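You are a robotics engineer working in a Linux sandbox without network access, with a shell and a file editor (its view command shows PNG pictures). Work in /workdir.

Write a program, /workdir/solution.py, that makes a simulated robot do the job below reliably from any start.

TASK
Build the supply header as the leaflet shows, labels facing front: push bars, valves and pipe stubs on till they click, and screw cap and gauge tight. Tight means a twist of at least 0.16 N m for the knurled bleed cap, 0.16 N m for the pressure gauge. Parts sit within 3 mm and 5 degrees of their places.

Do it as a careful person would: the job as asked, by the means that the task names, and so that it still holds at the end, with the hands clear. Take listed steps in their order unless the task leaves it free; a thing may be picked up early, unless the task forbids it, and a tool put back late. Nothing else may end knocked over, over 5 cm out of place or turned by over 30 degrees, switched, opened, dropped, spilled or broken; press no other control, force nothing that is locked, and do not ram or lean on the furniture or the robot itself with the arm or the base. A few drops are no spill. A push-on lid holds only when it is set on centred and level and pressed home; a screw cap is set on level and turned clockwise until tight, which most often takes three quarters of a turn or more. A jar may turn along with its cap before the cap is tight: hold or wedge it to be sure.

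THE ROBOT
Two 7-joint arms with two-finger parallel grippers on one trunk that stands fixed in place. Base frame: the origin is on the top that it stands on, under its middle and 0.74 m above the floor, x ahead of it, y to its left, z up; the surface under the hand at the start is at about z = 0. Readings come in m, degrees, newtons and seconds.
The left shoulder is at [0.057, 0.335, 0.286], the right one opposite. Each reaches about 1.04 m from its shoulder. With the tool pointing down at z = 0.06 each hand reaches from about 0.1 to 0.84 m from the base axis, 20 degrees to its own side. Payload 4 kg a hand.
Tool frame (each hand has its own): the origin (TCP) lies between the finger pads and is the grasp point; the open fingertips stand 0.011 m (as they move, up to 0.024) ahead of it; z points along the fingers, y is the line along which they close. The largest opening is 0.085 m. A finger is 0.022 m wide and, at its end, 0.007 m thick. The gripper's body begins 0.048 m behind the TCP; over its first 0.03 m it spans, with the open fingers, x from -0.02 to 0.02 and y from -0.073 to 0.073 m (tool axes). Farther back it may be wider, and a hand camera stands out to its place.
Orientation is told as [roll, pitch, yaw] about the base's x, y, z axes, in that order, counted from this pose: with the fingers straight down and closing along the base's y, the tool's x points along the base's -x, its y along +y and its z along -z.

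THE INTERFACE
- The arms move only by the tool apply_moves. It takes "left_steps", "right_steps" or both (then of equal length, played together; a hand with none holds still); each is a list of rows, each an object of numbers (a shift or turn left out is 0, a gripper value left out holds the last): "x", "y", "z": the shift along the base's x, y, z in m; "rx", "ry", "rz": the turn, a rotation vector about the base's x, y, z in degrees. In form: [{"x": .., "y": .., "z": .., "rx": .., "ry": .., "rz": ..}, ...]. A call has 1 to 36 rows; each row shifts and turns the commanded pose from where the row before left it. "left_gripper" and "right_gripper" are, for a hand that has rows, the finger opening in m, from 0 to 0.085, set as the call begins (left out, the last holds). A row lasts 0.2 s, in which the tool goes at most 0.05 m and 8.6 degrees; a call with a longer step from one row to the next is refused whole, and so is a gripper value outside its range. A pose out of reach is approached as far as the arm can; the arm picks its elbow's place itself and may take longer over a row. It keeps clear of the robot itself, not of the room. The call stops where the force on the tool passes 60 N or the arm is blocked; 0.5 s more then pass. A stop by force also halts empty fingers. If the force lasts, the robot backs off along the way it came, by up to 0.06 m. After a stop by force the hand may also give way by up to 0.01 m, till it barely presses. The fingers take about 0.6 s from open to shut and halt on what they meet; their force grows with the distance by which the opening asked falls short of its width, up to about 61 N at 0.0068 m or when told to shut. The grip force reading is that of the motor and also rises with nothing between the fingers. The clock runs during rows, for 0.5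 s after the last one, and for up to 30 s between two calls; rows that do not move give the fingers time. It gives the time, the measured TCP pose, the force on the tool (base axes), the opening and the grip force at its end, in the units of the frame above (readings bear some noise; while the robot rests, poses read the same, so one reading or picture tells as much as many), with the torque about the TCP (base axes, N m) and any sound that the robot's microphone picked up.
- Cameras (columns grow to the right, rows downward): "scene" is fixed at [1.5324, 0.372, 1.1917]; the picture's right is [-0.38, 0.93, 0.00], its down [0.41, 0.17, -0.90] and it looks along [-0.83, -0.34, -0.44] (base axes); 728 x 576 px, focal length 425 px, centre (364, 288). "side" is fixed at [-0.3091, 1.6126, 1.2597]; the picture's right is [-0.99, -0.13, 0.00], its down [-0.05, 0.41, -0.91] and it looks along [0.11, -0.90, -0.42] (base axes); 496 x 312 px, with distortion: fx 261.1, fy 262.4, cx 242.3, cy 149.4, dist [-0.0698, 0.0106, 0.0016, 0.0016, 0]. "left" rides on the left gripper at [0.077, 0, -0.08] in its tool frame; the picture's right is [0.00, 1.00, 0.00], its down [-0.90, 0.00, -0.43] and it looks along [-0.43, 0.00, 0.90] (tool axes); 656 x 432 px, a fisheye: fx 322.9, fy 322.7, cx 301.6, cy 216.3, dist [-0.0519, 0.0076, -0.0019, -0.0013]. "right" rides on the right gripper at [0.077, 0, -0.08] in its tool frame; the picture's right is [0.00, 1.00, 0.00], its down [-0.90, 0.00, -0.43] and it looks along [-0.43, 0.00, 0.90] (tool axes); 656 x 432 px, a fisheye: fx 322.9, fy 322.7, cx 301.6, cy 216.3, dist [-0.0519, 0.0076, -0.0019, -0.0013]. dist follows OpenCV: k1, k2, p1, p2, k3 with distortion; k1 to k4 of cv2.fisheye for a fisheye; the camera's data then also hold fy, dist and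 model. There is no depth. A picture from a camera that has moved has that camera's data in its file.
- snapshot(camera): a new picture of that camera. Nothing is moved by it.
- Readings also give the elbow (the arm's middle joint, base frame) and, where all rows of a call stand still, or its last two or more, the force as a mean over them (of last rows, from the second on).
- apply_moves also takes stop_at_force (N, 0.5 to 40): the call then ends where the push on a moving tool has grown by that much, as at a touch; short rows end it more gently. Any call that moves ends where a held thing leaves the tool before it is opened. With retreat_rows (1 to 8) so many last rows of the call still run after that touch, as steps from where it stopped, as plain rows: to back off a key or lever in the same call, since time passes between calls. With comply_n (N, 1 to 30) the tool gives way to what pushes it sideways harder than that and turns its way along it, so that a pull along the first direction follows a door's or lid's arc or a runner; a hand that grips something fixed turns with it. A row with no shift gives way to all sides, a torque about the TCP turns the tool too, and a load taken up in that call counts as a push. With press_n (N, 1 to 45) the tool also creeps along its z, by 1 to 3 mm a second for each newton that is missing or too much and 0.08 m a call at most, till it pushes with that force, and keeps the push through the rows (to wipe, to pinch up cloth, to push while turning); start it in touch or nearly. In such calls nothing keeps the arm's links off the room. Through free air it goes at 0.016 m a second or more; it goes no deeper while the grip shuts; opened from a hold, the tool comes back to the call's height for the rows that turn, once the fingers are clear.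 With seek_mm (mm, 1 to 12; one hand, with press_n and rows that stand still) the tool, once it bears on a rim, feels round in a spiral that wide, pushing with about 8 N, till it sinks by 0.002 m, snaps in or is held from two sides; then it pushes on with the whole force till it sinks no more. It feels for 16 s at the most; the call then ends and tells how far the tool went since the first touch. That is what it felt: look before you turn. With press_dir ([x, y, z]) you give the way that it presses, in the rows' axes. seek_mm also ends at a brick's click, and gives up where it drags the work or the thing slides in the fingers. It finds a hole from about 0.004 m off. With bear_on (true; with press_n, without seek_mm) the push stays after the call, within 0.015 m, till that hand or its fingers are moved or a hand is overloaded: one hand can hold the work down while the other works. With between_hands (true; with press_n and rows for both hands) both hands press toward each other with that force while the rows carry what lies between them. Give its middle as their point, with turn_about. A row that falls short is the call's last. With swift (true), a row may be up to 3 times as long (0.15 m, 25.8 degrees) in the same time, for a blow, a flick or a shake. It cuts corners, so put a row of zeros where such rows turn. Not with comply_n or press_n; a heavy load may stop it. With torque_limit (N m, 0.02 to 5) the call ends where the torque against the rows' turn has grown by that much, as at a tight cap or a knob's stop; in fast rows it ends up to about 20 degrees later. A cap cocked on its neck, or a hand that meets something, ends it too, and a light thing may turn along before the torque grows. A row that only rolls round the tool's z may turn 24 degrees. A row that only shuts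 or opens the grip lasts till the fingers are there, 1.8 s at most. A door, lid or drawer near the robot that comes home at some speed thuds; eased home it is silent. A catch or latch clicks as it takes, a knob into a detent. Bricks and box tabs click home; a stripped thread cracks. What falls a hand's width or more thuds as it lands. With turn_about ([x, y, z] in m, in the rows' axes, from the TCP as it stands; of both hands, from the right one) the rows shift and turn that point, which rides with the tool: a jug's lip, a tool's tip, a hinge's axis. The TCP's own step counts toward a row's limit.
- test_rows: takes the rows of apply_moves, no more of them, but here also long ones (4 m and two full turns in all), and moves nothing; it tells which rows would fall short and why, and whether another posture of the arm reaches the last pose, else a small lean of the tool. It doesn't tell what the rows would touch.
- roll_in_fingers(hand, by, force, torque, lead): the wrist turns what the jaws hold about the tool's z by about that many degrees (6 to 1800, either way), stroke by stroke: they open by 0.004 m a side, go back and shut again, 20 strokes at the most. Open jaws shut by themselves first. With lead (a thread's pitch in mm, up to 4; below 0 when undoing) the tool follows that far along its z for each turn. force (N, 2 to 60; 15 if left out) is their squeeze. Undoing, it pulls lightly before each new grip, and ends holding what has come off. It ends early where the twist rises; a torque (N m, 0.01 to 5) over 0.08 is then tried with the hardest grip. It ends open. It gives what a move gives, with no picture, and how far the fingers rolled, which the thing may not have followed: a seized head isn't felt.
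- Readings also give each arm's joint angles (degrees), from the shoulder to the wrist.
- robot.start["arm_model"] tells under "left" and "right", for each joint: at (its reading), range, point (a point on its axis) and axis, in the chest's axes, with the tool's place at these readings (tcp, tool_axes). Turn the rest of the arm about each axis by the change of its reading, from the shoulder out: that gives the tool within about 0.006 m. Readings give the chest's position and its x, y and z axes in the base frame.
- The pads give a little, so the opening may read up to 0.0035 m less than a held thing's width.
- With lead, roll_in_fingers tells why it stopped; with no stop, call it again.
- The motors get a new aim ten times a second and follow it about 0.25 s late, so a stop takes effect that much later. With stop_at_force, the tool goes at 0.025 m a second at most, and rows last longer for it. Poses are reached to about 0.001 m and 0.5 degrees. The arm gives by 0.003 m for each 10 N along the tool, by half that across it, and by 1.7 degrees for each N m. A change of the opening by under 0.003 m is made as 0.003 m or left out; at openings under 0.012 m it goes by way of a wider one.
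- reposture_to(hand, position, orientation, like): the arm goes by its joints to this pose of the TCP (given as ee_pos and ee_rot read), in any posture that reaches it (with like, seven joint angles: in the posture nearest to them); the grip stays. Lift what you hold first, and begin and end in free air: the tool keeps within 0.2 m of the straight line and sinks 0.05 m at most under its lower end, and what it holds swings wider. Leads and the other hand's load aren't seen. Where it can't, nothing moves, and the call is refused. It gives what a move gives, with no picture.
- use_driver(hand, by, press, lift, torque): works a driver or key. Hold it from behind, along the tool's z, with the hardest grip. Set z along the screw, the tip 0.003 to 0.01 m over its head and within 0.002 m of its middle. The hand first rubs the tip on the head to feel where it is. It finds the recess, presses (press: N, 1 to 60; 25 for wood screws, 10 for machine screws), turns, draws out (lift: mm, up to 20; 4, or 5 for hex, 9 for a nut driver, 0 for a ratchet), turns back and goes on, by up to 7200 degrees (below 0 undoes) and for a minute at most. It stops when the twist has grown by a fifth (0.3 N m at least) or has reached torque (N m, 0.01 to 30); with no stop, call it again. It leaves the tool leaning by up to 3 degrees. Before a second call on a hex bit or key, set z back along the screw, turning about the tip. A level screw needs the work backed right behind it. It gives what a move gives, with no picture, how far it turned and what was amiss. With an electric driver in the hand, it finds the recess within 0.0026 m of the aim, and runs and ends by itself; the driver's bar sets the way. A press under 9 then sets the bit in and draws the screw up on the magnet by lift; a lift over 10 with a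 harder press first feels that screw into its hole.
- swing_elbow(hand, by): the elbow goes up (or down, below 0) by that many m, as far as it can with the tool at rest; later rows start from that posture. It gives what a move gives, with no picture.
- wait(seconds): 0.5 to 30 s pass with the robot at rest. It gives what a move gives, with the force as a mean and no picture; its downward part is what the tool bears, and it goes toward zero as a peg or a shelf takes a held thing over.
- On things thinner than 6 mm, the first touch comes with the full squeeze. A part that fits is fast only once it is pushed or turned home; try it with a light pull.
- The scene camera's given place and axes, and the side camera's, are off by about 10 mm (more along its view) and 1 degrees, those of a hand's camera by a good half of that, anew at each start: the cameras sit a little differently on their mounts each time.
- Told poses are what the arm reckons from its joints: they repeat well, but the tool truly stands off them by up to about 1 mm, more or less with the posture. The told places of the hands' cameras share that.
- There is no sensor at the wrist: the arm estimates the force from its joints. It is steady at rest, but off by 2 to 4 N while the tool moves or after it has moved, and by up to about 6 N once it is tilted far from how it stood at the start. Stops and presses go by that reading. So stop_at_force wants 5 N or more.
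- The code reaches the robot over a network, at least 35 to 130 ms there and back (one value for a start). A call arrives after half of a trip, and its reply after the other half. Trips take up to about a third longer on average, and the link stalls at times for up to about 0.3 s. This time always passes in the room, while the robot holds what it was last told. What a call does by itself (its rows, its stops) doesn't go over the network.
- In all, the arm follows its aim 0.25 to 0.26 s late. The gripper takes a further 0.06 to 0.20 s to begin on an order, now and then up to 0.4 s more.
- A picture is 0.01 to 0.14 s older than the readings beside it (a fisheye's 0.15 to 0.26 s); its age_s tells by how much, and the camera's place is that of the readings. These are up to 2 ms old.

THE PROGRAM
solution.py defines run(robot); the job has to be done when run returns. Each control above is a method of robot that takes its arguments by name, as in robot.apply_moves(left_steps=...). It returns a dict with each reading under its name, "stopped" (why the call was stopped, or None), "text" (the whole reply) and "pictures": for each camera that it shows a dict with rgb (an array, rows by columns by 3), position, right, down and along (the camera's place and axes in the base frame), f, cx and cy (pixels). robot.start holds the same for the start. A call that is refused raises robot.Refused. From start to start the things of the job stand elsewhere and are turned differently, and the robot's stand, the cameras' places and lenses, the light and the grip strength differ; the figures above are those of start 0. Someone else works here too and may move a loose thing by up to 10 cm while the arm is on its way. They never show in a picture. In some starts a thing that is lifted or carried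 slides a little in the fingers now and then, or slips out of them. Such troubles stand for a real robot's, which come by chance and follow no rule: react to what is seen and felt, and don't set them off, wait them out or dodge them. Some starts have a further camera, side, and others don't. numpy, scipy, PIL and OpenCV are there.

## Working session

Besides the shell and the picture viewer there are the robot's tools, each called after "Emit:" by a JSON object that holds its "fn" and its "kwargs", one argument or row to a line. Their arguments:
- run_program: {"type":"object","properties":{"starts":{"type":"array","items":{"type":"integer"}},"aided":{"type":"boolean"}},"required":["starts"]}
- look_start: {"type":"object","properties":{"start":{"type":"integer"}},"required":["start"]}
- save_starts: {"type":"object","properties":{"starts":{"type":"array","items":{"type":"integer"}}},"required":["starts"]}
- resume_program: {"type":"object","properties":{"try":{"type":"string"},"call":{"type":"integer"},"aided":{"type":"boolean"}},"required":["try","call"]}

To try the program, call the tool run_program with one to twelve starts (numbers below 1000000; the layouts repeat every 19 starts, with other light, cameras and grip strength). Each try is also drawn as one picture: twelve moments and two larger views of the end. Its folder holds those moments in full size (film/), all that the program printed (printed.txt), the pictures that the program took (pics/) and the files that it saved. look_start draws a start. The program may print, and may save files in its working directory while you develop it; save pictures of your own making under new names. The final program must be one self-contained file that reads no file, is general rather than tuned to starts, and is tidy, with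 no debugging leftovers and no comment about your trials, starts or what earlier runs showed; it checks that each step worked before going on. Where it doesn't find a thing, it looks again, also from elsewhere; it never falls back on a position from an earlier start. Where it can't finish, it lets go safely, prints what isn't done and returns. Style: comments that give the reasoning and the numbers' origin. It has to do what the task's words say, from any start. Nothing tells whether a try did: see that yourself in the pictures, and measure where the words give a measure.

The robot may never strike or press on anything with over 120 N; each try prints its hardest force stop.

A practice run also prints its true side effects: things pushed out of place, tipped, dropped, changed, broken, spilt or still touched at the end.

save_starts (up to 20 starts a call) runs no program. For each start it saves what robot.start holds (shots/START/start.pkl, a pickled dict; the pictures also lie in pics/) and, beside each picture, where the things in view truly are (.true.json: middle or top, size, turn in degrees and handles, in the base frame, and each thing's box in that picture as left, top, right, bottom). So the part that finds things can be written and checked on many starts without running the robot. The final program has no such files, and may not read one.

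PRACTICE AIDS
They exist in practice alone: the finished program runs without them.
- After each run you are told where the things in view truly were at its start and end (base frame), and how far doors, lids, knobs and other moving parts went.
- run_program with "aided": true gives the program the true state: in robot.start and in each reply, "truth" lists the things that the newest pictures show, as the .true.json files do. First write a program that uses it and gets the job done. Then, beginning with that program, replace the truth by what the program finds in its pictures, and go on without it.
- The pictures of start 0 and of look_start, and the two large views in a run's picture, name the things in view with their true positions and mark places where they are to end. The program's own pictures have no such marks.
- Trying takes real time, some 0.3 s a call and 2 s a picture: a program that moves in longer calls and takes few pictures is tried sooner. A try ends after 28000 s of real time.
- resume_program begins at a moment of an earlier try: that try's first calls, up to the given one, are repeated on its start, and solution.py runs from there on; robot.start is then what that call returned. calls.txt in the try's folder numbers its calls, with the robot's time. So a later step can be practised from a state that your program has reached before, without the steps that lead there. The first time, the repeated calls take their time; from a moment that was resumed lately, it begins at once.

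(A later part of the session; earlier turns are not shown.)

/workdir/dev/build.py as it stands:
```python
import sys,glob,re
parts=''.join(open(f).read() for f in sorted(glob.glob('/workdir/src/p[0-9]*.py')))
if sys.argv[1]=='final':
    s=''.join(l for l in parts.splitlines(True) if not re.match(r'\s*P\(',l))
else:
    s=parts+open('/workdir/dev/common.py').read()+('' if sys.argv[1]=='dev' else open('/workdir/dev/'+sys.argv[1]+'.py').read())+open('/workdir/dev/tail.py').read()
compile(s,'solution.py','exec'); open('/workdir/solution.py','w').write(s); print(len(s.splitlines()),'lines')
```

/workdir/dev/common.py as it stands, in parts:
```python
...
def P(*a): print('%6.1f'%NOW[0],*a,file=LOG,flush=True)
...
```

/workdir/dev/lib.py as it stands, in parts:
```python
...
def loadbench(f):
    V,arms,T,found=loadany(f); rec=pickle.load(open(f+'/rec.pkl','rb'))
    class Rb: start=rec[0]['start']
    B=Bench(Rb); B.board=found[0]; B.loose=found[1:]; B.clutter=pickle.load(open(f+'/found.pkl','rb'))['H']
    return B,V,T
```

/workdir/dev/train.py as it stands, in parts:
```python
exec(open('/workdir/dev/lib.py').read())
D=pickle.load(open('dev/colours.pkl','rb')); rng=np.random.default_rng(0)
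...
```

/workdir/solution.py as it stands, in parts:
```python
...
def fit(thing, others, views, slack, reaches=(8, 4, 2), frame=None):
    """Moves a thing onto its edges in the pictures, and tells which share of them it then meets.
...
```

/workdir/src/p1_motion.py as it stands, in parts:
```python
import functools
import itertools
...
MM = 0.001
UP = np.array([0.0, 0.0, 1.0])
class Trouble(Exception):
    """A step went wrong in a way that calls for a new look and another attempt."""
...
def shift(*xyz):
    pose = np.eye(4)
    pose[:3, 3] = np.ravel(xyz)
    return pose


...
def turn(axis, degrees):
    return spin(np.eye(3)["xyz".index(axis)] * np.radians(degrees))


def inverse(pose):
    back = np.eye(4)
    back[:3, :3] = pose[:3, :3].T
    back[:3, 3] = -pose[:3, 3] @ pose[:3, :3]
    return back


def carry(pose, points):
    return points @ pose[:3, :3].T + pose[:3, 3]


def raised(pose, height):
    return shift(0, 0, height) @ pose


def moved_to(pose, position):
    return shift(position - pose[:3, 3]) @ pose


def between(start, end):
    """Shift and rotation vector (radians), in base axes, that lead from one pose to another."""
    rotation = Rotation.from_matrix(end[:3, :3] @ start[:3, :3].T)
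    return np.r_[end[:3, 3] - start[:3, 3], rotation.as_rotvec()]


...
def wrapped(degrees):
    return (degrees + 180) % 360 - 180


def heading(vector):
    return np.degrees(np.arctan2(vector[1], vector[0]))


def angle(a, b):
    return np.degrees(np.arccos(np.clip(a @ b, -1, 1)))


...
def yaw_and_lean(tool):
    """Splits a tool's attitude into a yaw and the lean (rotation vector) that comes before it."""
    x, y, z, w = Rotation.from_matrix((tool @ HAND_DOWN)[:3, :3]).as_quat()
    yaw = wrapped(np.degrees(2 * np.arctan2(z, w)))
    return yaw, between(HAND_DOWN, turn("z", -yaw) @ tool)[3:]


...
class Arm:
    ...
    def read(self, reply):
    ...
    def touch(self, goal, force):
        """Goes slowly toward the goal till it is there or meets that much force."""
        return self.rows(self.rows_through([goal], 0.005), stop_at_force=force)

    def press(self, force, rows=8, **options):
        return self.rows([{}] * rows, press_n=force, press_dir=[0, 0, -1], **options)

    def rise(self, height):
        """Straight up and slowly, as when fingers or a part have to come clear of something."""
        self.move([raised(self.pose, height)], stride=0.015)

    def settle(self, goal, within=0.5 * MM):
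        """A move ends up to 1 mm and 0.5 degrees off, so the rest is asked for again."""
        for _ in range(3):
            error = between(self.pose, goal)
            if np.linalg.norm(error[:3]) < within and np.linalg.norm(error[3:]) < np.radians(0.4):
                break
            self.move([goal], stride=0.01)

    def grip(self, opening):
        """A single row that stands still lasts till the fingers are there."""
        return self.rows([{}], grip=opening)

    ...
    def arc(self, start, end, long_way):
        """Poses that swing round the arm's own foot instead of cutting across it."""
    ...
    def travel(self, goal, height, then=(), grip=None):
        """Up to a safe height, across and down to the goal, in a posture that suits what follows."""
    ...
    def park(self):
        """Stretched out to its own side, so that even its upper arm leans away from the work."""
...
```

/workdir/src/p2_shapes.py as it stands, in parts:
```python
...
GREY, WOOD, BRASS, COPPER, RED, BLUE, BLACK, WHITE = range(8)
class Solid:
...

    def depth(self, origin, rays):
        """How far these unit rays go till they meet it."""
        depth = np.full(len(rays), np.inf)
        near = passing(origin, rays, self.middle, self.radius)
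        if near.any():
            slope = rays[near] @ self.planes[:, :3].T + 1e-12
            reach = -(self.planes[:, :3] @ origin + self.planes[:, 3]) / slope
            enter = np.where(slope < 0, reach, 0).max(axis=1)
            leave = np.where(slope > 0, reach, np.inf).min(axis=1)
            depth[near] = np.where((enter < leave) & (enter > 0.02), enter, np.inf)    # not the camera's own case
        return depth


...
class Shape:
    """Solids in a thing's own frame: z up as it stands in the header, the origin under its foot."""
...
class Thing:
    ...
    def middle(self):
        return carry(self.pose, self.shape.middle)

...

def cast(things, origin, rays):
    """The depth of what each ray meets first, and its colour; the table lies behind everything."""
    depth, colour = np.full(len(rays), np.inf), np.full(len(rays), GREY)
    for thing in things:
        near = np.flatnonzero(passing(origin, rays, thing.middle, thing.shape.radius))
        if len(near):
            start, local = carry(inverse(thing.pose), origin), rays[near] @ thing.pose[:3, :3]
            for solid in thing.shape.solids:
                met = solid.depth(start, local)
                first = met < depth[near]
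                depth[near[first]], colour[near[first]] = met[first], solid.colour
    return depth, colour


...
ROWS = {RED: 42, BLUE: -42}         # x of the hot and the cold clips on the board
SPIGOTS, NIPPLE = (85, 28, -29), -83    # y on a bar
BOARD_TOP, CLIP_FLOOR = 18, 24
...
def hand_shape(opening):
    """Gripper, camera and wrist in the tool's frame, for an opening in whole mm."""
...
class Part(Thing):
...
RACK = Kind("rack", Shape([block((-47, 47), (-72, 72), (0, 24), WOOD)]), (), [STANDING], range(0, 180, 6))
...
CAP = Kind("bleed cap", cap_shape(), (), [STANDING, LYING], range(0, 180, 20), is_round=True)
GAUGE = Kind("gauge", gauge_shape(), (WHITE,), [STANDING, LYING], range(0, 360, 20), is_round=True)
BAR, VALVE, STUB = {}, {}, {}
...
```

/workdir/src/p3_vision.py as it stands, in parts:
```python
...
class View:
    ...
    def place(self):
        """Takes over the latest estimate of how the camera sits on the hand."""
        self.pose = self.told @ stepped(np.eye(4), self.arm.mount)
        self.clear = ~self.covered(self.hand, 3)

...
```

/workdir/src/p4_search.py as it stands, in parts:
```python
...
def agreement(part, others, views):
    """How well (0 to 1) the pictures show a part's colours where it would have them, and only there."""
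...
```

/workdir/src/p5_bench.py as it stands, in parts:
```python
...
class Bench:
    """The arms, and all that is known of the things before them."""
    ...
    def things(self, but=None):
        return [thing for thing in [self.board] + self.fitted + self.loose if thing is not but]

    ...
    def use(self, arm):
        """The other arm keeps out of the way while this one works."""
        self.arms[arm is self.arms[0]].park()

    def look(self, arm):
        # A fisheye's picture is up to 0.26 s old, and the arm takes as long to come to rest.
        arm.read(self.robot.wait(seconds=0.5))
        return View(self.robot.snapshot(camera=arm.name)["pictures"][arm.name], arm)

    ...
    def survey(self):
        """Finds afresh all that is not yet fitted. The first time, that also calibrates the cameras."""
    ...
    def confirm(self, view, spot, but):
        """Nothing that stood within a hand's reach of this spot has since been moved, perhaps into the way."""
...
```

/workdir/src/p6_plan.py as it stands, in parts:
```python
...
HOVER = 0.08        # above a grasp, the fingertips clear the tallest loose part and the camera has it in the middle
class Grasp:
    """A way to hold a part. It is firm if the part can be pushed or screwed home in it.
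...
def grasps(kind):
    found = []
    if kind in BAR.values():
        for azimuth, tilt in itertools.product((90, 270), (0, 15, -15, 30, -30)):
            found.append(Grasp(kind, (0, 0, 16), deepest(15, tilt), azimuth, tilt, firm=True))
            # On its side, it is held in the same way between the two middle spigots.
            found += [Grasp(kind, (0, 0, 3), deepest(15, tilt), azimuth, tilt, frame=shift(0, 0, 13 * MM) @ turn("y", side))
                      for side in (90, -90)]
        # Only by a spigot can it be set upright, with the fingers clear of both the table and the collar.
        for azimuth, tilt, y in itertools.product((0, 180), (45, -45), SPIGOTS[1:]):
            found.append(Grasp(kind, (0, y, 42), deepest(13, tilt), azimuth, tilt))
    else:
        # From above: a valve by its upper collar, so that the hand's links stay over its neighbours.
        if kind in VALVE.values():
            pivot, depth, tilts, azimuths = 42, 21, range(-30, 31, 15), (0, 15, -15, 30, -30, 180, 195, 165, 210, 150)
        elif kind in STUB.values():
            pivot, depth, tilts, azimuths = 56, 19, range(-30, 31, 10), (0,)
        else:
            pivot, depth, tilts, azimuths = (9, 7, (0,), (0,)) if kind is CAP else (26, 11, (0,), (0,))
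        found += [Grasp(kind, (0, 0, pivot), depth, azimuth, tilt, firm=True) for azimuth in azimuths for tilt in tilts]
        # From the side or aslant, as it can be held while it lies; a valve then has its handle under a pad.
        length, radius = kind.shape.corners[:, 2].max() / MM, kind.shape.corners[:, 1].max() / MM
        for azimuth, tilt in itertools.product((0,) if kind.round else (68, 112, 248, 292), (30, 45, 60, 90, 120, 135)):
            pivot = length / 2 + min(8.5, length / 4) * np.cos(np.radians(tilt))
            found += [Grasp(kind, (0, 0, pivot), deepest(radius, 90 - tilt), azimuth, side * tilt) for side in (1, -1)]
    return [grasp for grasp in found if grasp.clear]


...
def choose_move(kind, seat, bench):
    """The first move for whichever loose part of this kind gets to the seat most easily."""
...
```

```bash
cd /workdir && export OMP_NUM_THREADS=1 OPENBLAS_NUM_THREADS=1 && cat > /tmp/t16.py <<'E'
exec(open('/workdir/dev/lib.py').read())
if len(sys.argv)==1:
  for k in (BAR[RED],VALVE[RED],STUB[RED],CAP,GAUGE): print(k.name,len(grasps(k)),sum(g.firm for g in grasps(k)),sorted({round(g.width*1e3,1) for g in grasps(k)}),len(grasps(k)[0].hand.skin))
for f in sys.argv[1:]:
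    B,V,T=loadbench(f); t0=time.time(); b=B.board.pose
    bar={h:b@shift(ROWS[h]*MM,0,.024) for h in ROWS}
    steps=[(BAR[h],bar[h]) for h in ROWS]+[(GAUGE,bar[BLUE]@shift(0,-.083,.0315)),(CAP,bar[RED]@shift(0,-.083,.0315))]
    for h in ROWS: steps+=[(VALVE[h],bar[h]@shift(0,y*MM,.031)) for y in SPIGOTS]+[(STUB[h],bar[h]@shift(0,y*MM,.0656)) for y in SPIGOTS]
    o=[]
    for k,seat in steps:
        for i in range(5):
            try: m=choose_move(k,seat,B)
            except Trouble as e: o.append('!!'+str(e)); break
            m.part.pose=m.place.pose
            for a in B.arms: a.parked=a is not m.arm
            l=[round(angle(t[:3,2],-UP)) for t in (m.start,m.end)]
            o.append(f"{k.name.split()[-1][0]}{m.arm.name[0].upper()}{m.cost:.0f}"+(f"/{l[0]}" if l[0] else '')+('' if m.place.is_seat else f"/{l[1]}->{(m.part.middle*100).round().astype(int).tolist()}".replace(' ','')))
            if m.place.is_seat: B.loose.remove(m.part); B.fitted.append(m.part); break
    print(f[-3:],round(b[1,3],2),round(time.time()-t0),' '.join(o),flush=True)
E
python3 /tmp/t16.py; (python3 /tmp/t16.py runs/013_start11[4-9] > /tmp/o1 2>&1 &  python3 /tmp/t16.py runs/013_start12[0-4] > /tmp/o2 2>&1; wait); cat /tmp/o1 /tmp/o2
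```

```text
red bar 38 10 [np.float64(15.1), np.float64(26.2)] 852
red valve 98 42 [np.float64(26.9), np.float64(27.0), np.float64(28.7), np.float64(35.7)] 872
red stub 19 7 [np.float64(14.9), np.float64(16.7)] 864
bleed cap 13 1 [np.float64(27.8)] 874
gauge 13 1 [np.float64(41.6)] 886
114 0.3 35 bL2/15 bR8/30 gR2 cR2 vL3 vL3 vL3 sL1 sL1/10 sR1 vL4/15 vL10/30 vL25/30/30->[39,52,1] vL17/45/45->[39,2,3] vR6/15 sL1/10 sR1/10 sR0/10
115 0.4 11 bL1 bR3/15 gR1 cL3 vL2 vL4 vL2 sL1/10 sL1/10 sL1/20 vL3/15 vL4/15 !!no blue valve can be got to its seat sL1/10 sL2/20 sR2/10
116 0.4 16 bL20/0->[31,74,1] bL14/45/45->[31,74,3] bL1 bR2/15 gR1 cL2 vL2 vL3 vL3 sL1/10 sL0 sL1/10 vL3/15 vL3/15 vL17/15/15->[35,18,3] vR8/15 sL1/10 sL2/20 sR2/10
117 0.3 22 bL1/15 bR2/15 gR2 cR2 vL3 vL3 vL2 sL1 sL1 sL0 vL3/15 vL10/30 !!no blue valve can be got to its seat sL1/10 sR1/10 sR1
118 0.3 10 bL3 bR3 gR1 cR2 vL3 vL3 vL4 sL1 sL1/10 sR1/10 vL4/15 vL3/15 !!no blue valve can be got to its seat sL1/10 sR1/10 sR0
119 0.4 13 bL1 bR2/15 gR1 cL2 vL2 vL3 vL2 sL1 sL1/10 sL1/10 vL3/15 vL3/15 !!no blue valve can be got to its seat sL0/10 sL1/10 sR2/10
120 0.1 27 bR15/45/45->[35,-12,3] bR0 bR8/30 gL1 cL2 vL3/15 vL11/30/30->[29,-14,3] vL2 vL3 sL1 sL1 sL0 vR3 vL4/15 !!no blue valve can be got to its seat sL0/10 sL0 sL0
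121 0.3 27 bL1/15 bR2/15 gR1 cR6 vL3 vL3 vL3 sL1 sL0 sL1/10 vL3/15 vR20/30/60->[41,6,3] vR3 !!no blue valve can be got to its seat sL1/10 sR1/10 sR0/10
122 0.1 25 bL0 bL11/45/45->[41,-8,3] bL0 gL2 cL2 vL3 vL3 vL19/0->[37,38,1] vL12/45/45->[35,-12,3] vL2 sL1 sL1 sL0 vL5/15 vL3/15 !!no blue valve can be got to its seat sL0 sL0 sL0
123 0.4 11 bL1 bR2/15 gR1 cL2 vL2 vL2 vL4 sL1 sL1 sL0/10 vL3/15 vL3/15 !!no blue valve can be got to its seat sL0/10 sL1/10 sR2/10
124 0.1 21 bL1 bL18/0->[41,44,1] bL11/45/45->[41,44,3] bL0 gR1 cR2 vL3 vL2 vL3 sL1 sL0 sL1 vR4/15 vR4/15 !!no blue valve can be got to its seat sR0/10 sL0 sL0
```

```bash
cd /workdir && export OMP_NUM_THREADS=1 OPENBLAS_NUM_THREADS=1 && python3 - <<'E'
s=open('src/p6_plan.py').read()
a=s.index("        # From above: a valve"); b=s.index("        # From the side or aslant")
s=s[:a]+'''        # From above. A valve is taken by its upper collar, 34 to 50 mm up, so that the hand's links stay
        # over its neighbours; beside the gauge there is room for no more than the fingertips.
        if kind in VALVE.values():
            pivot, depths, tilts = 42, (21, 9, 4), range(-30, 31, 15)
            azimuths = [side + aside for side in (0, 180) for aside in range(-30, 31, 15)]
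        elif kind in STUB.values():
            pivot, depths, tilts, azimuths = 56, (19,), range(-30, 31, 10), (0,)
        else:
            pivot, depths, tilts, azimuths = (9, (7,), (0,), (0,)) if kind is CAP else (26, (11,), (0,), (0,))
        for depth, azimuth, tilt in itertools.product(depths, azimuths, tilts):
            found.append(Grasp(kind, (0, 0, pivot), depth, azimuth, tilt, firm=True))
            found[-1].cost += (depths[0] - depth) ** 2 / 150
'''+s[b:]
open('src/p6_plan.py','w').write(s)
E
cat > src/p7_work.py <<'E'


# ----------------------------------------------------------------------------------------------
# The work
# ----------------------------------------------------------------------------------------------

class Step:
    """One part of the header: it goes at this offset (mm) on the part of an earlier step, or on the board."""

    def __init__(self, kind, after, offset, entry):
        self.kind, self.after, self.offset = kind, after, shift(np.multiply(offset, MM))
        self.entry = entry * MM     # from the first overlap down to the seat
        self.part = None            # once it is fitted


def leaflet():
    """The steps in the leaflet's order."""
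    bars = {hue: Step(BAR[hue], None, (x, 0, CLIP_FLOOR), 20) for hue, x in ROWS.items()}
    steps = [*bars.values(), Step(GAUGE, bars[BLUE], (0, NIPPLE, 31.6), 10), Step(CAP, bars[RED], (0, NIPPLE, 31.6), 10)]
    for hue in ROWS:
        valves = [Step(VALVE[hue], bars[hue], (0, y, 31), 19) for y in SPIGOTS[::-1]]
        steps += valves + [Step(STUB[hue], valve, (0, 0, 34.6), 19.4) for valve in valves]
    return steps


class Fitter:
    def __init__(self, robot):
        self.robot, self.bench = robot, Bench(robot)
        self.move = None        # the move whose part is in the fingers
        self.held = None        # that part's pose in the tool's frame

    # ---- carrying

    def go(self, arm, goal, then, grip=None):
        """Travels no higher than it takes for hand and load to pass 20 mm over all that is near the way."""
        load = self.move.part if self.move else None
        relief, points = self.bench.relief(but=load), hand_shape(85).skin
        if load:
            points = np.vstack([points, carry(self.held, load.shape.skin)])
        path = [arm.pose] + arm.arc(arm.pose, goal, False) + arm.arc(arm.pose, goal, True)
        height = max(pose[2, 3] - relief.gap(carry(pose, points), 36) for pose in path) + 8 * MM
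        arm.travel(goal, height, then, grip)

    def check_grip(self, move):
        # The pads give by up to 3.5 mm.
        if not -4.5 * MM < move.arm.opening - move.grasp.width < 2 * MM:
            raise Trouble(f"the {move.part.kind.name} is not in the fingers as it should be")

    def take(self, move):
        arm, part, bench = move.arm, move.part, self.bench
        bench.use(arm)
        self.go(arm, raised(move.start, HOVER), [move.start], grip=move.grasp.opening)
        view, others, grasp = bench.look(arm), bench.things(but=part), inverse(part.pose) @ move.start
        bench.confirm(view, part.middle, but=part)
        edges = fit(part, others, [view], (3, 3, 0.3, 0, 0, 4), reaches=(10, 5, 2))
        colours = agreement(part, others, [view])
        P('  take', round(edges, 2), round(colours, 2), errors([part]))
        tool = part.pose @ grasp
        if edges < 0.3 or colours < 0.5 or np.linalg.norm((tool - move.start)[:3, 3]) > 5 * MM:
            raise Trouble(f"the {part.kind.name} is no longer where it was")
        arm.move([raised(tool, 0.04)], stride=0.02)
        arm.settle(raised(tool, 0.04))
        if arm.touch(tool, 10)["stopped"]:
            raise Trouble(f"the fingers met something on the way down to the {part.kind.name}")
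        arm.settle(tool)
        arm.grip(0)
        self.check_grip(move)
        # Closing has centred the part between the pads.
        self.move, self.held = move, inverse(arm.pose) @ part.pose
        self.held[1, 3] = inverse(grasp)[1, 3]
        arm.rise(0.03)

    def feel_out(self, view):
        """Finds in a picture how the part now sits in the fingers, where it may have slid or swung."""
        arm, part = self.move.arm, self.move.part
        others, pads = self.bench.things(but=part), arm.pose @ shift(0, 0, 0.015)
        part.pose = arm.pose @ self.held
        P('  hand', inhand(self, view))
        edges = fit(part, others, [view], (0.4, 0.1, 0.5, 0.1, 0.3, 2 * (part.kind in VALVE.values())), (4, 2), pads)
        if edges < 0.5:
            tries = []
            for slid, swung in itertools.product((0, 6, 12), range(-45, 46, 15)):
                other = Part(part.kind, raised(pads @ turn("y", swung) @ inverse(pads) @ part.pose, -slid * MM))
                tries.append((fit(other, others, [view], (4, 0.5, 5, 1, 10, 8), (14, 7, 3, 2), pads), other.pose))
            best, pose = max(tries, key=lambda entry: entry[0])
            P('  slid', round(edges, 2), round(best, 2), fmt(inverse(pads) @ part.pose, inverse(pads) @ pose))
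            if best > edges + 0.1:
                edges, part.pose = best, pose
        if edges < 0.25:
            raise Trouble(f"the {part.kind.name} cannot be made out in the fingers")
        self.held = inverse(arm.pose) @ part.pose

    def tool_for(self, pose):
        """The tool's pose that has the held part at this pose; a round part may be turned any way."""
        tool = pose @ inverse(self.held)
        if self.move.part.kind.round:
            planned = inverse(pose) @ self.move.end
            tool = pose @ turn("z", heading(planned[:3, 1]) - heading(inverse(self.held)[:3, 1])) @ inverse(self.held)
        return tool

    def bring(self, pose, above):
        """Carries the part to so far above this pose, and gives the picture from there."""
        arm, part = self.move.arm, self.move.part
        tool = self.tool_for(pose)
        self.go(arm, raised(tool, above), [tool])
        view = self.bench.look(arm)
        self.check_grip(self.move)
        self.feel_out(view)
        tool = self.tool_for(pose)
        if self.bench.relief(but=part).gap(carry(tool, self.move.grasp.hand.skin), 0) < -MM:
            raise Trouble(f"the {part.kind.name} has slid too far in the fingers")
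        return view

    def let_go(self):
        move, self.move = self.move, None
        move.part.pose = move.arm.pose @ self.held
        move.arm.grip(move.grasp.opening)
        move.arm.rise(HOVER)

    def put_down(self, pose):
        arm, part = self.move.arm, self.move.part
        self.bench.confirm(self.bring(pose, 0.03), pose[:3, 3], but=part)
        tool = self.tool_for(pose)
        arm.move([raised(tool, 8 * MM)], stride=0.015)
        arm.touch(raised(tool, -2 * MM), 6)
        if arm.pose[2, 3] > tool[2, 3] + 5 * MM:
            raise Trouble(f"the {part.kind.name} met something as it was put down")
        self.let_go()
        part.pose = pose if not part.kind.round else moved_to(pose, pose[:3, 3])

    # ---- fitting

    def seat(self, step):
        return (step.after.part if step.after else self.bench.board).pose @ step.offset

    def sight_header(self, view, but):
        """Shifts the header to where this picture has it, which takes up the arm's own error there."""
        header = [self.bench.board] + [part for part in self.bench.fitted if part is not but]
        whole = Group(header)
        edges = fit(whole, self.bench.loose + [but] * (but not in self.bench.loose), [view], (1.5, 1.5, 1, 0.05, 0.05, 0.2), (5, 2, 2),
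                    frame=shift(but.pose[:3, 3]))
        P('  header', round(edges, 2), fmt(shift(but.pose[:3, 3]), whole.pose @ shift(but.pose[:3, 3])))
        for thing in header:
            thing.pose = whole.pose @ thing.pose

    def enter(self, step):
        """Lowers the part into its clips, onto its spigot or into its socket, as far as it goes freely."""
        arm, part = self.move.arm, self.move.part
        self.sight_header(self.bring(self.seat(step), step.entry + 0.02), but=part)
        tool = self.tool_for(self.seat(step))
        arm.move([raised(tool, step.entry + 4 * MM)], stride=0.01)
        arm.settle(raised(tool, step.entry + 4 * MM), within=0.3 * MM)
        P('  above', offseat(self, step))
        arm.touch(raised(tool, -MM), 7)
        P('  touch', fmt(tool, arm.pose), arm.force)
        if arm.pose[2, 3] - tool[2, 3] > step.entry - 2.5 * MM:
            arm.press(10, rows=4, seek_mm=3)
            P('  seek', fmt(tool, arm.pose), arm.force)
            self.check_grip(self.move)
            if arm.pose[2, 3] - tool[2, 3] > step.entry - 2.5 * MM:
                arm.rise(0.02)
                raise Trouble(f"the {part.kind.name} does not go in")
            arm.move([moved_to(tool, arm.pose[:3, 3])])
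        self.check_grip(self.move)
        return tool

    def click_home(self, step):
        arm, part = self.move.arm, self.move.part
        tool = self.enter(step)
        for force in (32, 39, 45):
            clicked = "snap" in arm.press(force)["text"]
            P('  press', force, clicked, fmt(tool, arm.pose), arm.force)
            if clicked:
                break
        self.let_go()
        if not clicked:
            raise Trouble(f"the {part.kind.name} did not click")

    def screw_tight(self, step):
        arm, part = self.move.arm, self.move.part
        tool = self.enter(step)
        arm.press(6, rows=4)
        for _ in range(3):
            reply = arm.read(self.robot.roll_in_fingers(hand=arm.name, by=1800, force=20, torque=0.35, lead=1.7))
            P('  roll', fmt(tool, arm.pose), [line for line in reply["text"].split("\n") if line.startswith(("fingers", "strokes", "stopped", "heard"))])
            if "torque asked for" in reply["text"]:
                break
        self.let_go()

    def inspect(self, arm, step, part):
        """Measures in a picture how far the part is above its seat and turned from it."""
        view, seat = self.bench.look(arm), self.seat(step)
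        part.pose = seat
        self.sight_header(view, but=part)
        part.pose = seat = self.seat(step)
        others = self.bench.things(but=part)
        edges = fit(part, others, [view], (0.2, 0.2, 4, 0, 0, 8 * (part.kind in VALVE.values())), (10, 5, 2), frame=seat)
        P('  inspect', round(edges, 2), round(agreement(part, others, [view]), 2), fmt(seat, part.pose), offseat(self, step, part))
        error = inverse(seat) @ part.pose
        part.pose = seat
        return edges, error[2, 3], heading(error[:3, 0])

    def install(self, step):
        for _ in range(5):
            move = choose_move(step.kind, self.seat(step), self.bench)
            P(step.kind.name, describe(move))
            self.take(move)
            if move.place.is_seat:
                break
            self.put_down(move.place.pose)
        else:
            raise Trouble(f"the {step.kind.name} gets no nearer to its seat")
        (self.screw_tight if step.kind in (CAP, GAUGE) else self.click_home)(step)
        self.inspect(move.arm, step, move.part)
        self.bench.loose.remove(move.part)
        self.bench.fitted.append(move.part)
        step.part = move.part

    def recover(self):
        """Leaves both hands empty and clear."""
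        if self.move:
            move = self.move
            move.arm.read(self.robot.wait(seconds=0.5))
            if move.arm.opening > move.grasp.width - 5 * MM:
                tool = move.start
                self.go(move.arm, raised(tool, 0.03), [tool])
                move.arm.touch(raised(tool, -2 * MM), 6)
            self.let_go()
        for arm in self.bench.arms:
            if arm.pose[2, 3] < 0.2:
                arm.grip(min(arm.opening + 12 * MM, 0.06))
                arm.rise(0.03)


def run(robot):
    fitter, steps = Fitter(robot), leaflet()
    fresh = False
    for step in steps:
        for _ in range(4):
            try:
                if not fresh:
                    fitter.bench.survey()
                    fresh = True
                fitter.install(step)
                break
            except Trouble as trouble:
                P('TROUBLE', trouble)
                fitter.recover()
                fresh = False
        else:
            print("Not fitted:", ", ".join(step.kind.name for step in steps if step.part is None))
            break
    for arm in fitter.bench.arms:
        arm.park()
E
python3 - <<'E'
s=open('/workdir/src/p2_shapes.py').read()
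s=s.replace('''def cast(things''','''class Group(Thing):
    """Things that are fixed to each other, as one thing whose frame starts as the base's."""

    def __init__(self, things):
        super().__init__(Shape([solid.moved(thing.pose) for thing in things for solid in thing.shape.solids]), np.eye(4))


def cast(things''')
s=s.replace('''    def depth(self, origin, rays):''','''    def moved(self, pose):
        other, rotation = copy.copy(self), pose[:3, :3].T
        other.corners, other.middle, other.points = (carry(pose, p) for p in (self.corners, self.middle, self.points))
        other.along, other.faces, other.planes = self.along @ rotation, self.faces @ rotation, self.planes @ inverse(pose)
        return other

    def depth(self, origin, rays):''')
open('/workdir/src/p2_shapes.py','w').write(s)
s=open('/workdir/src/p1_motion.py').read()
s=s.replace("import functools","import copy\nimport functools")
open('/workdir/src/p1_motion.py','w').write(s)
E
cat >> dev/common.py <<'E'
def kindof(n):
    c=RED if ('red' in n or 'hot' in n) else BLUE
    return BAR[c] if 'bar' in n else VALVE[c] if 'valve' in n else STUB[c] if 'stub' in n else CAP if 'cap' in n else GAUGE
def fmt(a,b):
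    d=between(a,b); return '(%.1f %.1f %.1f|%.1f %.1f %.1f)'%(*(d[:3]*1e3),*np.degrees(d[3:]))
def truthof(part,pose=None):
    m=carry(part.pose if pose is None else pose,part.shape.middle); c=[t for t in (SPY.truth or []) if kindof(t['name']) is part.kind]
    return min(c,key=lambda t:np.linalg.norm(m-t['centre'])) if c else None
def err1(part,pose):
    t=truthof(part,pose)
    if t is None: return '?'
    e=(np.array(t['centre'])-carry(pose,part.shape.middle))*1e3; dy=0 if part.kind.round or t['tilt']>5 else wrapped(t['yaw']+90-heading(pose[:3,0]))
    return 'true(%.1f %.1f %.1f|yaw %.1f tilt %d/%.0f)'%(*e,dy,t['tilt'],angle(pose[:3,2],UP))
def errors(parts):
    if len(parts)==1: return err1(parts[0],parts[0].pose)
    return [(p.kind.name,p.middle.round(3).tolist()) for p in parts if p.kind is not RACK and p.pose[2,2]<.9]
def offseat(F,step,part=None):
    if part is not None: return err1(part,F.seat(step))
    return err1(F.move.part,F.move.arm.pose@F.held)
def inhand(F,view):
    arm,part=F.move.arm,F.move.part; pads=arm.pose@shift(0,0,.015); o=Part(part.kind,part.pose)
    e=fit(o,F.bench.things(but=part),[view],(4,1,5,2,8,8),(8,4,2,2),pads)
    return 'loose %.2f '%e+fmt(inverse(pads)@part.pose@shift(part.shape.middle),inverse(pads)@o.pose@shift(part.shape.middle))+' '+err1(part,part.pose)
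def describe(m):
    return f"{m.arm.name} cost {m.cost:.1f} from {m.part.middle.round(3).tolist()} lean {angle(m.start[:3,2],-UP):.0f}/{angle(m.end[:3,2],-UP):.0f} yaw {yaw_and_lean(m.start)[0]:.0f}/{yaw_and_lean(m.end)[0]:.0f} w {m.grasp.width*1e3:.0f} tip {carry(m.grasp.pose,np.array([0,0,.024]))[2]*1e3:.0f} "+('seat' if m.place.is_seat else f"to {m.place.pose[:3,3].round(2).tolist()}")
E
(python3 /tmp/t16.py runs/013_start11[4-9] > /tmp/o1 2>&1 &  python3 /tmp/t16.py runs/013_start12[0-4] > /tmp/o2 2>&1; wait); cat /tmp/o1 /tmp/o2; python3 dev/build.py dev
```

```text
114 0.3 39 bL2/15 bR8/30 gR2 cR2 vL2 vL3 vL3 sL1 sL1/10 sR1 vL3/15 vL6/15 vL25/30/30->[39,52,1] vL17/45/45->[39,2,3] vR4 sL1/10 sR1/10 sR0/10
115 0.4 8 bL1 bR3/15 gR1 cL3 vL2 vL4 vL2 sL1/10 sL1/10 sL1/20 vL2 vL4/15 vL8/15 sL1/10 sL2/20 sR2/10
116 0.4 14 bL20/0->[31,74,1] bL14/45/45->[31,74,3] bL1 bR2/15 gR1 cL2 vL2 vL2 vL3 sL1/10 sL0 sL1/10 vL2/15 vL3/15 vL5/15 sL0/10 sL2/20 sR2/10
117 0.3 21 bL1/15 bR2/15 gR2 cR2 vL3 vL3 vL2 sL1 sL1 sL0 vL3/15 vL7/30 !!no blue valve can be got to its seat sL1/10 sR1/10 sR1
118 0.3 9 bL3 bR3 gR1 cR2 vL2 vL3 vL3 sL1 sL1/10 sR1/10 vL3/15 vL4/15 vL5/15 sL1/10 sR1/10 sR0
119 0.4 10 bL1 bR2/15 gR1 cL2 vL2 vL3 vL2 sL1 sL1/10 sL1/10 vL2 vL3/15 vL6/15 sL0/10 sL1/10 sR2/10
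120 0.1 51 bR15/45/45->[35,-12,3] bR0 bR8/30 gL1 cL2 vL3/15 vL11/30/30->[29,-14,3] vL2 vL3 sL1 sL1 sL0 vR2 vL4/15 vL8/30 sL0/10 sL0 sL0
121 0.3 71 bL1/15 bR2/15 gR1 cR6 vL2 vL3 vL3 sL1 sL0 sL1/10 vL3/15 vR20/30/60->[41,6,3] vR3 vL24/0->[35,8,1] vL17/45/45->[43,8,3] vR4 sL1/10 sR1/10 sR0/10
122 0.1 44 bL0 bL11/45/45->[41,-8,3] bL0 gL2 cL2 vL2 vL3 vL19/0->[37,38,1] vL12/45/45->[35,-12,3] vL2 sL1 sL1 sL0 vL4/15 vL3/15 vR7/15 sR0/10 sL0 sL0
123 0.4 27 bL1 bR2/15 gR1 cL2 vL1 vL2 vL3 sL1 sL1 sL0/10 vL2/15 vL3/15 vL26/30/30->[31,66,1] vL18/45/45->[43,58,3] vL5/15 sL0/10 sL1/10 sR2/10
124 0.1 10 bL1 bL18/0->[41,44,1] bL11/45/45->[41,44,3] bL0 gR1 cR2 vL2 vL2 vL3 sL1 sL0 sL1 vR3/15 vR4/15 vR7/15 sR0/10 sL0 sL0
1596 lines
```

Emit:
{"fn": "run_program", "kwargs": {
  "starts": [118,116,120],
  "aided": true
}}

```text
start 118: the program ran to its end; ended at 1192 s after 632 calls; force stops 0; side effects: none; picture: runs/014_start118/film.png
truly, at the start (base frame, m): hot header bar middle [0.42, 0.465, 0.025], turned -103.0 degrees; cold header bar middle [0.429, 0.164, 0.025], turned -101.0 degrees; knurled bleed cap middle [0.288, 0.12, 0.009], turned -102.0 degrees; pressure gauge middle [0.319, -0.006, 0.018], turned -127.0 degrees; red valve middle [0.346, 0.477, 0.027], turned -104.0 degrees; red valve middle [0.295, 0.529, 0.027], turned -102.0 degrees; red valve middle [0.293, 0.601, 0.027], turned -82.0 degrees; red pipe stub middle [0.135, 0.18, 0.041], turned -80.0 degrees; red pipe stub middle [0.143, 0.131, 0.041], turned -80.0 degrees; red pipe stub middle [0.152, 0.081, 0.041], turned -80.0 degrees; blue valve middle [0.239, 0.49, 0.027], turned -95.0 degrees; blue valve middle [0.182, 0.535, 0.027], turned -96.0 degrees; blue valve middle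 [0.176, 0.616, 0.027], turned -94.0 degrees; blue pipe stub middle [0.086, 0.171, 0.041], turned -80.0 degrees; blue pipe stub middle [0.094, 0.122, 0.041], turned -80.0 degrees; blue pipe stub middle [0.103, 0.073, 0.041], turned -80.0 degrees
truly, at the end (base frame, m): hot header bar middle [0.307, 0.3, 0.049], turned -90.0 degrees; cold header bar middle [0.223, 0.3, 0.049], turned -90.0 degrees; knurled bleed cap middle [0.307, 0.217, 0.064], turned -116.0 degrees; pressure gauge middle [0.223, 0.217, 0.073], turned -95.0 degrees; red valve middle [0.303, 0.385, 0.082], turned -89.0 degrees; red valve middle [0.303, 0.328, 0.082], turned -91.0 degrees; red valve middle [0.302, 0.272, 0.082], turned -96.0 degrees; red pipe stub middle [0.306, 0.271, 0.125], turned -96.0 degrees; red pipe stub middle [0.308, 0.385, 0.125], turned 56.0 degrees; red pipe stub middle [0.308, 0.327, 0.125], turned -77.0 degrees; blue valve middle [0.219, 0.271, 0.082], turned -91.0 degrees; blue valve middle [0.219, 0.328, 0.082], turned -89.0 degrees; blue valve middle [0.219, 0.385, 0.082], turned -90.0 degrees; blue pipe stub middle [0.223, 0.272, 0.125], turned -102.0 degrees; blue pipe stub middle [0.223, 0.329, 0.125], turned -111.0 degrees; blue pipe stub middle [0.224, 0.386, 0.125], turned -2.0 degrees

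start 116: the program ran to its end; ended at 426 s after 244 calls; force stops 0; side effects: none; picture: runs/014_start116/film.png
truly, at the start (base frame, m): hot header bar middle [0.419, 0.54, 0.013], turned 89.0 degrees; cold header bar middle [0.412, 0.26, 0.025], turned -97.0 degrees; knurled bleed cap middle [0.316, 0.12, 0.009], turned -94.0 degrees; pressure gauge middle [0.407, 0.092, 0.018], turned -142.0 degrees; red valve middle [0.353, 0.585, 0.027], turned -89.0 degrees; red valve middle [0.313, 0.637, 0.027], turned -75.0 degrees; red valve middle [0.391, 0.694, 0.027], turned -78.0 degrees; red pipe stub middle [0.222, 0.21, 0.041], turned -100.0 degrees; red pipe stub middle [0.213, 0.161, 0.041], turned -100.0 degrees; red pipe stub middle [0.205, 0.112, 0.041], turned -100.0 degrees; blue valve middle [0.116, 0.578, 0.027], turned -112.0 degrees; blue valve middle [0.241, 0.627, 0.027], turned -69.0 degrees; blue valve middle [0.122, 0.681, 0.027], turned -79.0 degrees; blue pipe stub middle [0.173, 0.219, 0.041], turned -100.0 degrees; blue pipe stub middle [0.164, 0.17, 0.041], turned -100.0 degrees; blue pipe stub middle [0.156, 0.12, 0.041], turned -100.0 degrees
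truly, at the end (base frame, m): hot header bar middle [0.31, 0.739, 0.013], turned 180.0 degrees; cold header bar middle [0.412, 0.26, 0.025], turned -97.0 degrees; knurled bleed cap middle [0.316, 0.12, 0.009], turned -94.0 degrees; pressure gauge middle [0.407, 0.092, 0.018], turned -142.0 degrees; red valve middle [0.353, 0.585, 0.027], turned -89.0 degrees; red valve middle [0.313, 0.637, 0.027], turned -75.0 degrees; red valve middle [0.391, 0.694, 0.027], turned -78.0 degrees; red pipe stub middle [0.222, 0.21, 0.041], turned -100.0 degrees; red pipe stub middle [0.213, 0.161, 0.041], turned -100.0 degrees; red pipe stub middle [0.205, 0.112, 0.041], turned -100.0 degrees; blue valve middle [0.116, 0.578, 0.027], turned -112.0 degrees; blue valve middle [0.241, 0.627, 0.027], turned -69.0 degrees; blue valve middle [0.122, 0.681, 0.027], turned -79.0 degrees; blue pipe stub middle [0.173, 0.219, 0.041], turned -100.0 degrees; blue pipe stub middle [0.164, 0.17, 0.041], turned -100.0 degrees; blue pipe stub middle [0.156, 0.12, 0.041], turned -100.0 degrees
Not fitted: red bar, blue bar, gauge, bleed cap, red valve, red valve, red valve, red stub, red stub, red stub, blue valve, blue valve, blue valve, blue stub, blue stub, blue stub

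start 120: the program ran to its end; ended at 559 s after 284 calls; force stops 0; side effects: none; picture: runs/014_start120/film.png
truly, at the start (base frame, m): hot header bar middle [0.416, 0.269, 0.013], turned -76.0 degrees; cold header bar middle [0.449, -0.065, 0.025], turned -91.0 degrees; knurled bleed cap middle [0.26, -0.1, 0.009], turned -116.0 degrees; pressure gauge middle [0.245, -0.194, 0.018], turned -118.0 degrees; red valve middle [0.316, 0.308, 0.027], turned -90.0 degrees; red valve middle [0.321, 0.352, 0.027], turned -92.0 degrees; red valve middle [0.285, 0.413, 0.027], turned -101.0 degrees; red pipe stub middle [0.165, -0.095, 0.041], turned -109.0 degrees; red pipe stub middle [0.148, -0.143, 0.041], turned -109.0 degrees; red pipe stub middle [0.132, -0.19, 0.041], turned -109.0 degrees; blue valve middle [0.213, 0.299, 0.027], turned -98.0 degrees; blue valve middle [0.177, 0.382, 0.027], turned -89.0 degrees; blue valve middle [0.231, 0.415, 0.027], turned -90.0 degrees; blue pipe stub middle [0.118, -0.079, 0.041], turned -109.0 degrees; blue pipe stub middle [0.101, -0.126, 0.041], turned -109.0 degrees; blue pipe stub middle [0.085, -0.173, 0.041], turned -109.0 degrees
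truly, at the end (base frame, m): hot header bar middle [0.374, 0.256, 0.026], turned -62.0 degrees; cold header bar middle [0.449, -0.065, 0.025], turned -91.0 degrees; knurled bleed cap middle [0.26, -0.1, 0.009], turned -116.0 degrees; pressure gauge middle [0.245, -0.194, 0.018], turned -118.0 degrees; red valve middle [0.316, 0.305, 0.027], turned -81.0 degrees; red valve middle [0.271, 0.334, 0.012], turned -68.0 degrees; red valve middle [0.285, 0.413, 0.027], turned -101.0 degrees; red pipe stub middle [0.165, -0.095, 0.041], turned -109.0 degrees; red pipe stub middle [0.148, -0.143, 0.041], turned -109.0 degrees; red pipe stub middle [0.132, -0.19, 0.041], turned -109.0 degrees; blue valve middle [0.213, 0.299, 0.027], turned -98.0 degrees; blue valve middle [0.177, 0.382, 0.027], turned -89.0 degrees; blue valve middle [0.231, 0.415, 0.027], turned -90.0 degrees; blue pipe stub middle [0.118, -0.079, 0.041], turned -109.0 degrees; blue pipe stub middle [0.101, -0.126, 0.041], turned -109.0 degrees; blue pipe stub middle [0.085, -0.173, 0.041], turned -109.0 degrees
Not fitted: red bar, blue bar, gauge, bleed cap, red valve, red valve, red valve, red stub, red stub, red stub, blue valve, blue valve, blue valve, blue stub, blue stub, blue stub
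```

```bash
cd /workdir && grep -v -E "^ *[0-9.]+     [a-z]" runs/014_start118/log.txt | cut -c1-170 | head -75
```

```text
  66.3 survey 17 []
  66.3 red bar left cost 2.6 from [0.421, 0.465, 0.025] lean 0/0 yaw -103/-90 w 26 tip 3 seat
 104.9   take 0.71 0.8 true(-1.0 0.9 -0.0|yaw -0.4 tilt 0/0)
 118.7   hand loose 0.68 (0.2 0.8 0.2|0.2 0.3 0.1) true(0.2 0.4 -0.4|yaw 0.1 tilt 0/0)
 118.7   header 0.93 (-0.1 -0.1 -0.8|-0.0 -0.0 0.0)
 122.6   above true(-0.3 0.4 -0.6|yaw -0.0 tilt 0/0)
 124.6   touch (0.1 0.3 2.2|-0.2 0.0 0.0) [ 0.  -2.  -2.8]
 126.9   press 32 True (0.1 -0.1 0.9|-0.3 0.0 0.0) [-3.06 -1.07 25.19]
 131.8   header 0.94 (-0.1 -0.1 -0.1|-0.0 -0.0 -0.0)
 131.8   inspect 0.73 0.82 (0.1 0.0 0.3|-0.0 0.0 -0.0) true(-0.4 0.5 0.8|yaw 0.0 tilt 0/0)
 131.8 blue bar right cost 1.6 from [0.43, 0.164, 0.025] lean 0/0 yaw -100/-90 w 26 tip 3 seat
 147.6   take 0.03 0.29 true(0.1 -65.9 -0.1|yaw -0.1 tilt 0/0)
 147.6 TROUBLE the blue bar is no longer where it was
 223.5 survey 16 []
 223.5 blue bar right cost 2.1 from [0.428, 0.098, 0.025] lean 15/15 yaw -101/-90 w 26 tip 6 seat
 267.2   take 0.72 0.8 true(-1.2 0.5 -0.1|yaw -0.3 tilt 0/0)
 281.2   hand loose 0.70 (-0.2 0.6 0.2|-0.4 -0.2 -0.1) true(-0.9 0.4 -0.7|yaw 0.2 tilt 0/0)
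 281.2   header 0.71 (1.1 -0.3 1.2|-0.0 0.0 0.1)
 282.6   above true(-0.6 0.8 0.4|yaw -0.2 tilt 0/0)
 284.4   touch (-0.4 0.2 0.7|-0.0 0.0 0.1) [ 0.7 -1.2 -1.5]
 286.6   press 32 False (-0.5 0.5 0.4|0.5 -0.1 -0.0) [ -2.34 -11.56  22.64]
 288.9   press 39 True (-0.6 -0.5 -0.8|0.8 -0.1 -0.0) [ -4.46 -18.96  34.12]
 293.7   header 0.75 (-0.3 0.1 0.1|-0.0 -0.0 -0.1)
 293.7   inspect 0.71 0.83 (-0.1 0.0 0.2|0.0 -0.0 0.0) true(-1.2 0.7 -0.5|yaw -0.0 tilt 0/0)
 293.7 gauge right cost 1.0 from [0.319, -0.007, 0.017] lean 0/0 yaw -135/-105 w 42 tip 13 seat
 298.7   take 0.84 0.81 true(-0.1 1.1 0.7|yaw 0.0 tilt 0/0)
 314.2   hand loose 0.70 (-0.8 0.7 -0.3|-0.3 0.0 -1.5) true(-0.9 0.3 0.4|yaw 0.0 tilt 1/0)
 314.2   slid 0.33 0.72 (-0.3 0.5 0.2|0.1 0.2 -3.8)
 314.2   header 0.66 (-0.1 0.3 -0.3|0.0 0.0 -0.0)
 319.2   above true(-1.3 1.8 0.4|yaw 0.0 tilt 1/0)
 320.8   touch (0.0 -0.9 5.2|0.1 0.1 -0.1) [ 1.1 -0.2  1.5]
 388.1   roll (-0.3 -0.5 3.2|-0.8 0.6 170.1) ['fingers rolled: 910.0', 'strokes: 6']
 414.9   roll (-0.5 -0.1 3.1|-0.1 -0.4 -126.3) ['fingers rolled: 143.0', 'strokes: 3', 'stopped: the twist at the wrist rose to the torque asked for']
 418.9   header 0.8 (-0.4 0.4 -0.2|-0.0 0.0 0.0)
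 418.9   inspect 0.83 0.84 (-0.1 -0.0 -0.1|-0.0 -0.0 -0.0) true(-0.8 -0.0 -0.1|yaw 0.0 tilt 0/0)
 418.9 bleed cap right cost 2.1 from [0.289, 0.12, 0.009] lean 0/0 yaw -105/-120 w 28 tip 2 seat
 425.3   take 0.79 0.94 true(-1.3 -0.1 0.2|yaw 0.0 tilt 0/0)
 437.4   hand loose 0.78 (0.0 0.9 -0.8|-0.2 -0.7 0.4) true(-0.0 -0.1 -0.1|yaw 0.0 tilt 1/0)
 437.4   header 0.68 (0.2 -0.7 0.4|0.0 0.0 -0.0)
 439.8   above true(-0.2 0.7 -0.1|yaw 0.0 tilt 1/0)
 441.2   touch (-0.5 0.2 9.0|0.3 -0.3 -0.4) [-1.1 -0.9  0.5]
 458.6   seek (-1.3 -0.2 4.7|0.7 -1.0 -3.6) [ 0.94 -1.07  8.42]
 530.2   roll (-1.3 -0.9 0.2|0.2 0.4 179.5) ['fingers rolled: 901.0', 'strokes: 7']
 565.6   roll (-0.9 -0.1 -0.7|-0.5 0.4 -18.5) ['fingers rolled: 193.0', 'strokes: 4', 'stopped: the twist at the wrist rose to the torque asked for']
 569.4   header 0.72 (-0.1 0.3 -0.6|0.0 -0.0 0.0)
 569.4   inspect 0.57 0.96 (0.0 -0.0 -1.0|-0.0 0.0 -0.0) true(-0.9 0.4 0.8|yaw 0.0 tilt 0/0)
 569.4 red valve left cost 2.1 from [0.294, 0.601, 0.027] lean 0/0 yaw -22/-30 w 27 tip 33 seat
 583.3   take 0.84 0.91 true(-0.7 -0.0 0.0|yaw 0.6 tilt 0/0)
 597.1   hand loose 0.76 (-0.4 0.8 -0.3|0.5 0.2 0.2) true(0.1 0.9 0.5|yaw -0.0 tilt 1/0)
 597.1   header 0.78 (-0.3 -0.0 0.1|-0.0 0.0 0.0)
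 599.3   above true(-1.5 0.1 0.2|yaw 2.9 tilt 0/0)
 600.8   touch (0.2 0.2 12.9|-0.4 0.1 0.0) [-1.  -1.3 -1.9]
 603.0   press 32 False (2.7 -0.8 2.2|-0.6 -0.1 0.2) [-3.03 -0.55 21.57]
 605.3   press 39 True (1.8 -0.6 -7.1|-0.6 -0.2 0.3) [-3.69 -1.07 32.5 ]
 610.1   header 0.81 (0.0 0.1 -0.2|-0.0 0.0 0.0)
 610.1   inspect 0.79 0.92 (0.3 0.2 3.2|-0.0 -0.0 -2.3) true(-0.4 0.3 1.3|yaw -1.1 tilt 2/0)
 610.1 red valve left cost 2.7 from [0.296, 0.529, 0.027] lean 0/0 yaw -12/0 w 27 tip 21 seat
 615.8   take 0.93 0.91 true(-1.8 0.2 -0.0|yaw -0.9 tilt 0/0)
 629.8   hand loose 0.61 (0.2 0.1 0.1|0.5 -0.1 0.7) true(-0.7 0.5 0.5|yaw -0.1 tilt 0/0)
 629.8   header 0.75 (0.1 0.1 0.2|-0.1 0.0 0.0)
 634.0   above true(-0.5 0.2 -0.0|yaw 0.7 tilt 0/0)
 635.5   touch (0.2 0.2 9.8|-0.1 0.1 0.3) [-0.9  0.1 -4.9]
 637.8   press 32 True (0.4 0.1 -0.9|-0.1 -0.2 0.1) [-4.61 -1.72 20.77]
 642.2   header 0.78 (0.0 -0.2 -0.2|-0.0 0.0 0.0)
 642.2   inspect 0.84 0.92 (0.0 0.1 -0.1|0.0 0.0 0.3) true(-0.4 0.4 0.3|yaw -0.1 tilt 0/0)
 642.2 red valve left cost 3.3 from [0.347, 0.476, 0.027] lean 0/0 yaw -44/-30 w 27 tip 33 seat
 646.5   take 0.83 0.91 true(-1.0 0.7 0.0|yaw 0.1 tilt 0/0)
 658.5   hand loose 0.79 (0.1 0.3 -0.2|0.9 0.0 0.1) true(-1.0 0.4 1.1|yaw 0.1 tilt 1/0)
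 658.5   header 0.78 (0.3 0.1 0.3|-0.0 -0.0 -0.0)
 662.5   above true(-1.0 0.6 0.0|yaw 1.1 tilt 1/0)
 664.2   touch (0.3 0.1 4.3|-0.1 0.0 0.2) [ 1.  -1.2 -5. ]
 666.4   press 32 True (0.1 -0.1 -1.3|-0.2 -0.0 0.4) [-3.83 -1.79 23.71]
 670.8   header 0.84 (-0.1 -0.1 0.3|0.0 0.0 0.0)
 670.8   inspect 0.86 0.91 (0.0 0.0 -0.1|0.0 0.0 0.2) true(-0.6 0.4 -0.1|yaw 0.9 tilt 0/0)
 670.8 red stub left cost 0.8 from [0.152, 0.081, 0.04] lean 0/0 yaw 104/165 w 17 tip 37 seat
```

```bash
cd /workdir && for s in 116 120; do grep -v -E "^ *[0-9.]+     [a-z]" runs/014_start$s/log.txt | cut -c1-190 | head -32; done
```

```text
  61.0 survey 17 [('red bar', [0.42, 0.539, 0.013])]
  61.0 red bar left cost 19.5 from [0.42, 0.539, 0.013] lean 15/15 yaw 90/-180 w 26 tip 13 to [0.31, 0.71, 0.01]
  95.0   take 0.72 0.81 true(-0.2 0.7 0.1|yaw 0.0 tilt 90/90)
 108.4   hand loose 0.61 (-1.2 0.0 0.2|-0.1 0.0 0.0) true(-1.0 -0.2 0.6|yaw 0.0 tilt 90/90)
 113.9 TROUBLE no red bar can be got to its seat
 189.5 survey 17 [('red bar', [0.31, 0.739, 0.013])]
 189.5 TROUBLE no red bar can be got to its seat
 280.3 survey 17 [('red bar', [0.31, 0.739, 0.013])]
 280.3 TROUBLE no red bar can be got to its seat
 390.8 survey 17 [('red bar', [0.31, 0.738, 0.013])]
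 390.8 TROUBLE no red bar can be got to its seat
 426.2 real 1552
  71.2 survey 17 [('red bar', [0.416, 0.269, 0.013])]
  71.2 red bar right cost 15.6 from [0.416, 0.269, 0.013] lean 45/45 yaw -166/150 w 15 tip 40 to [0.35, -0.14, 0.0]
 120.5   take 0.66 0.82 true(1.4 0.1 0.0|yaw 0.0 tilt 90/90)
 139.8   hand loose 0.07 (0.2 0.2 0.3|0.5 2.4 0.6) true(-18.2 8.8 11.6|yaw 0.0 tilt 52/0)
 139.8   slid 0.06 0.15 (-34.7 0.8 11.9|-1.2 -50.2 -2.3)
 139.8 TROUBLE the red bar cannot be made out in the fingers
 233.4 survey 17 [('red bar', [0.384, 0.259, 0.013])]
 233.4 red bar right cost 15.6 from [0.384, 0.259, 0.013] lean 45/45 yaw -157/150 w 15 tip 40 to [0.35, -0.1, 0.0]
 285.3   take 0.63 0.8 true(1.6 0.3 0.1|yaw 0.0 tilt 90/90)
 306.9   hand loose 0.15 (-2.0 0.9 2.1|-2.0 -12.6 -1.7) true(-15.2 6.7 6.0|yaw 0.0 tilt 33/0)
 306.9   slid 0.06 0.16 (-11.8 0.2 6.3|-0.7 -21.9 -2.7)
 306.9 TROUBLE the red bar cannot be made out in the fingers
 393.6 survey 15 [('red valve', [0.271, 0.335, 0.012])]
 393.6 TROUBLE no red bar is to be seen
 523.9 survey 15 [('red valve', [0.271, 0.334, 0.012])]
 523.9 TROUBLE no red bar is to be seen
 559.1 real 2144
```

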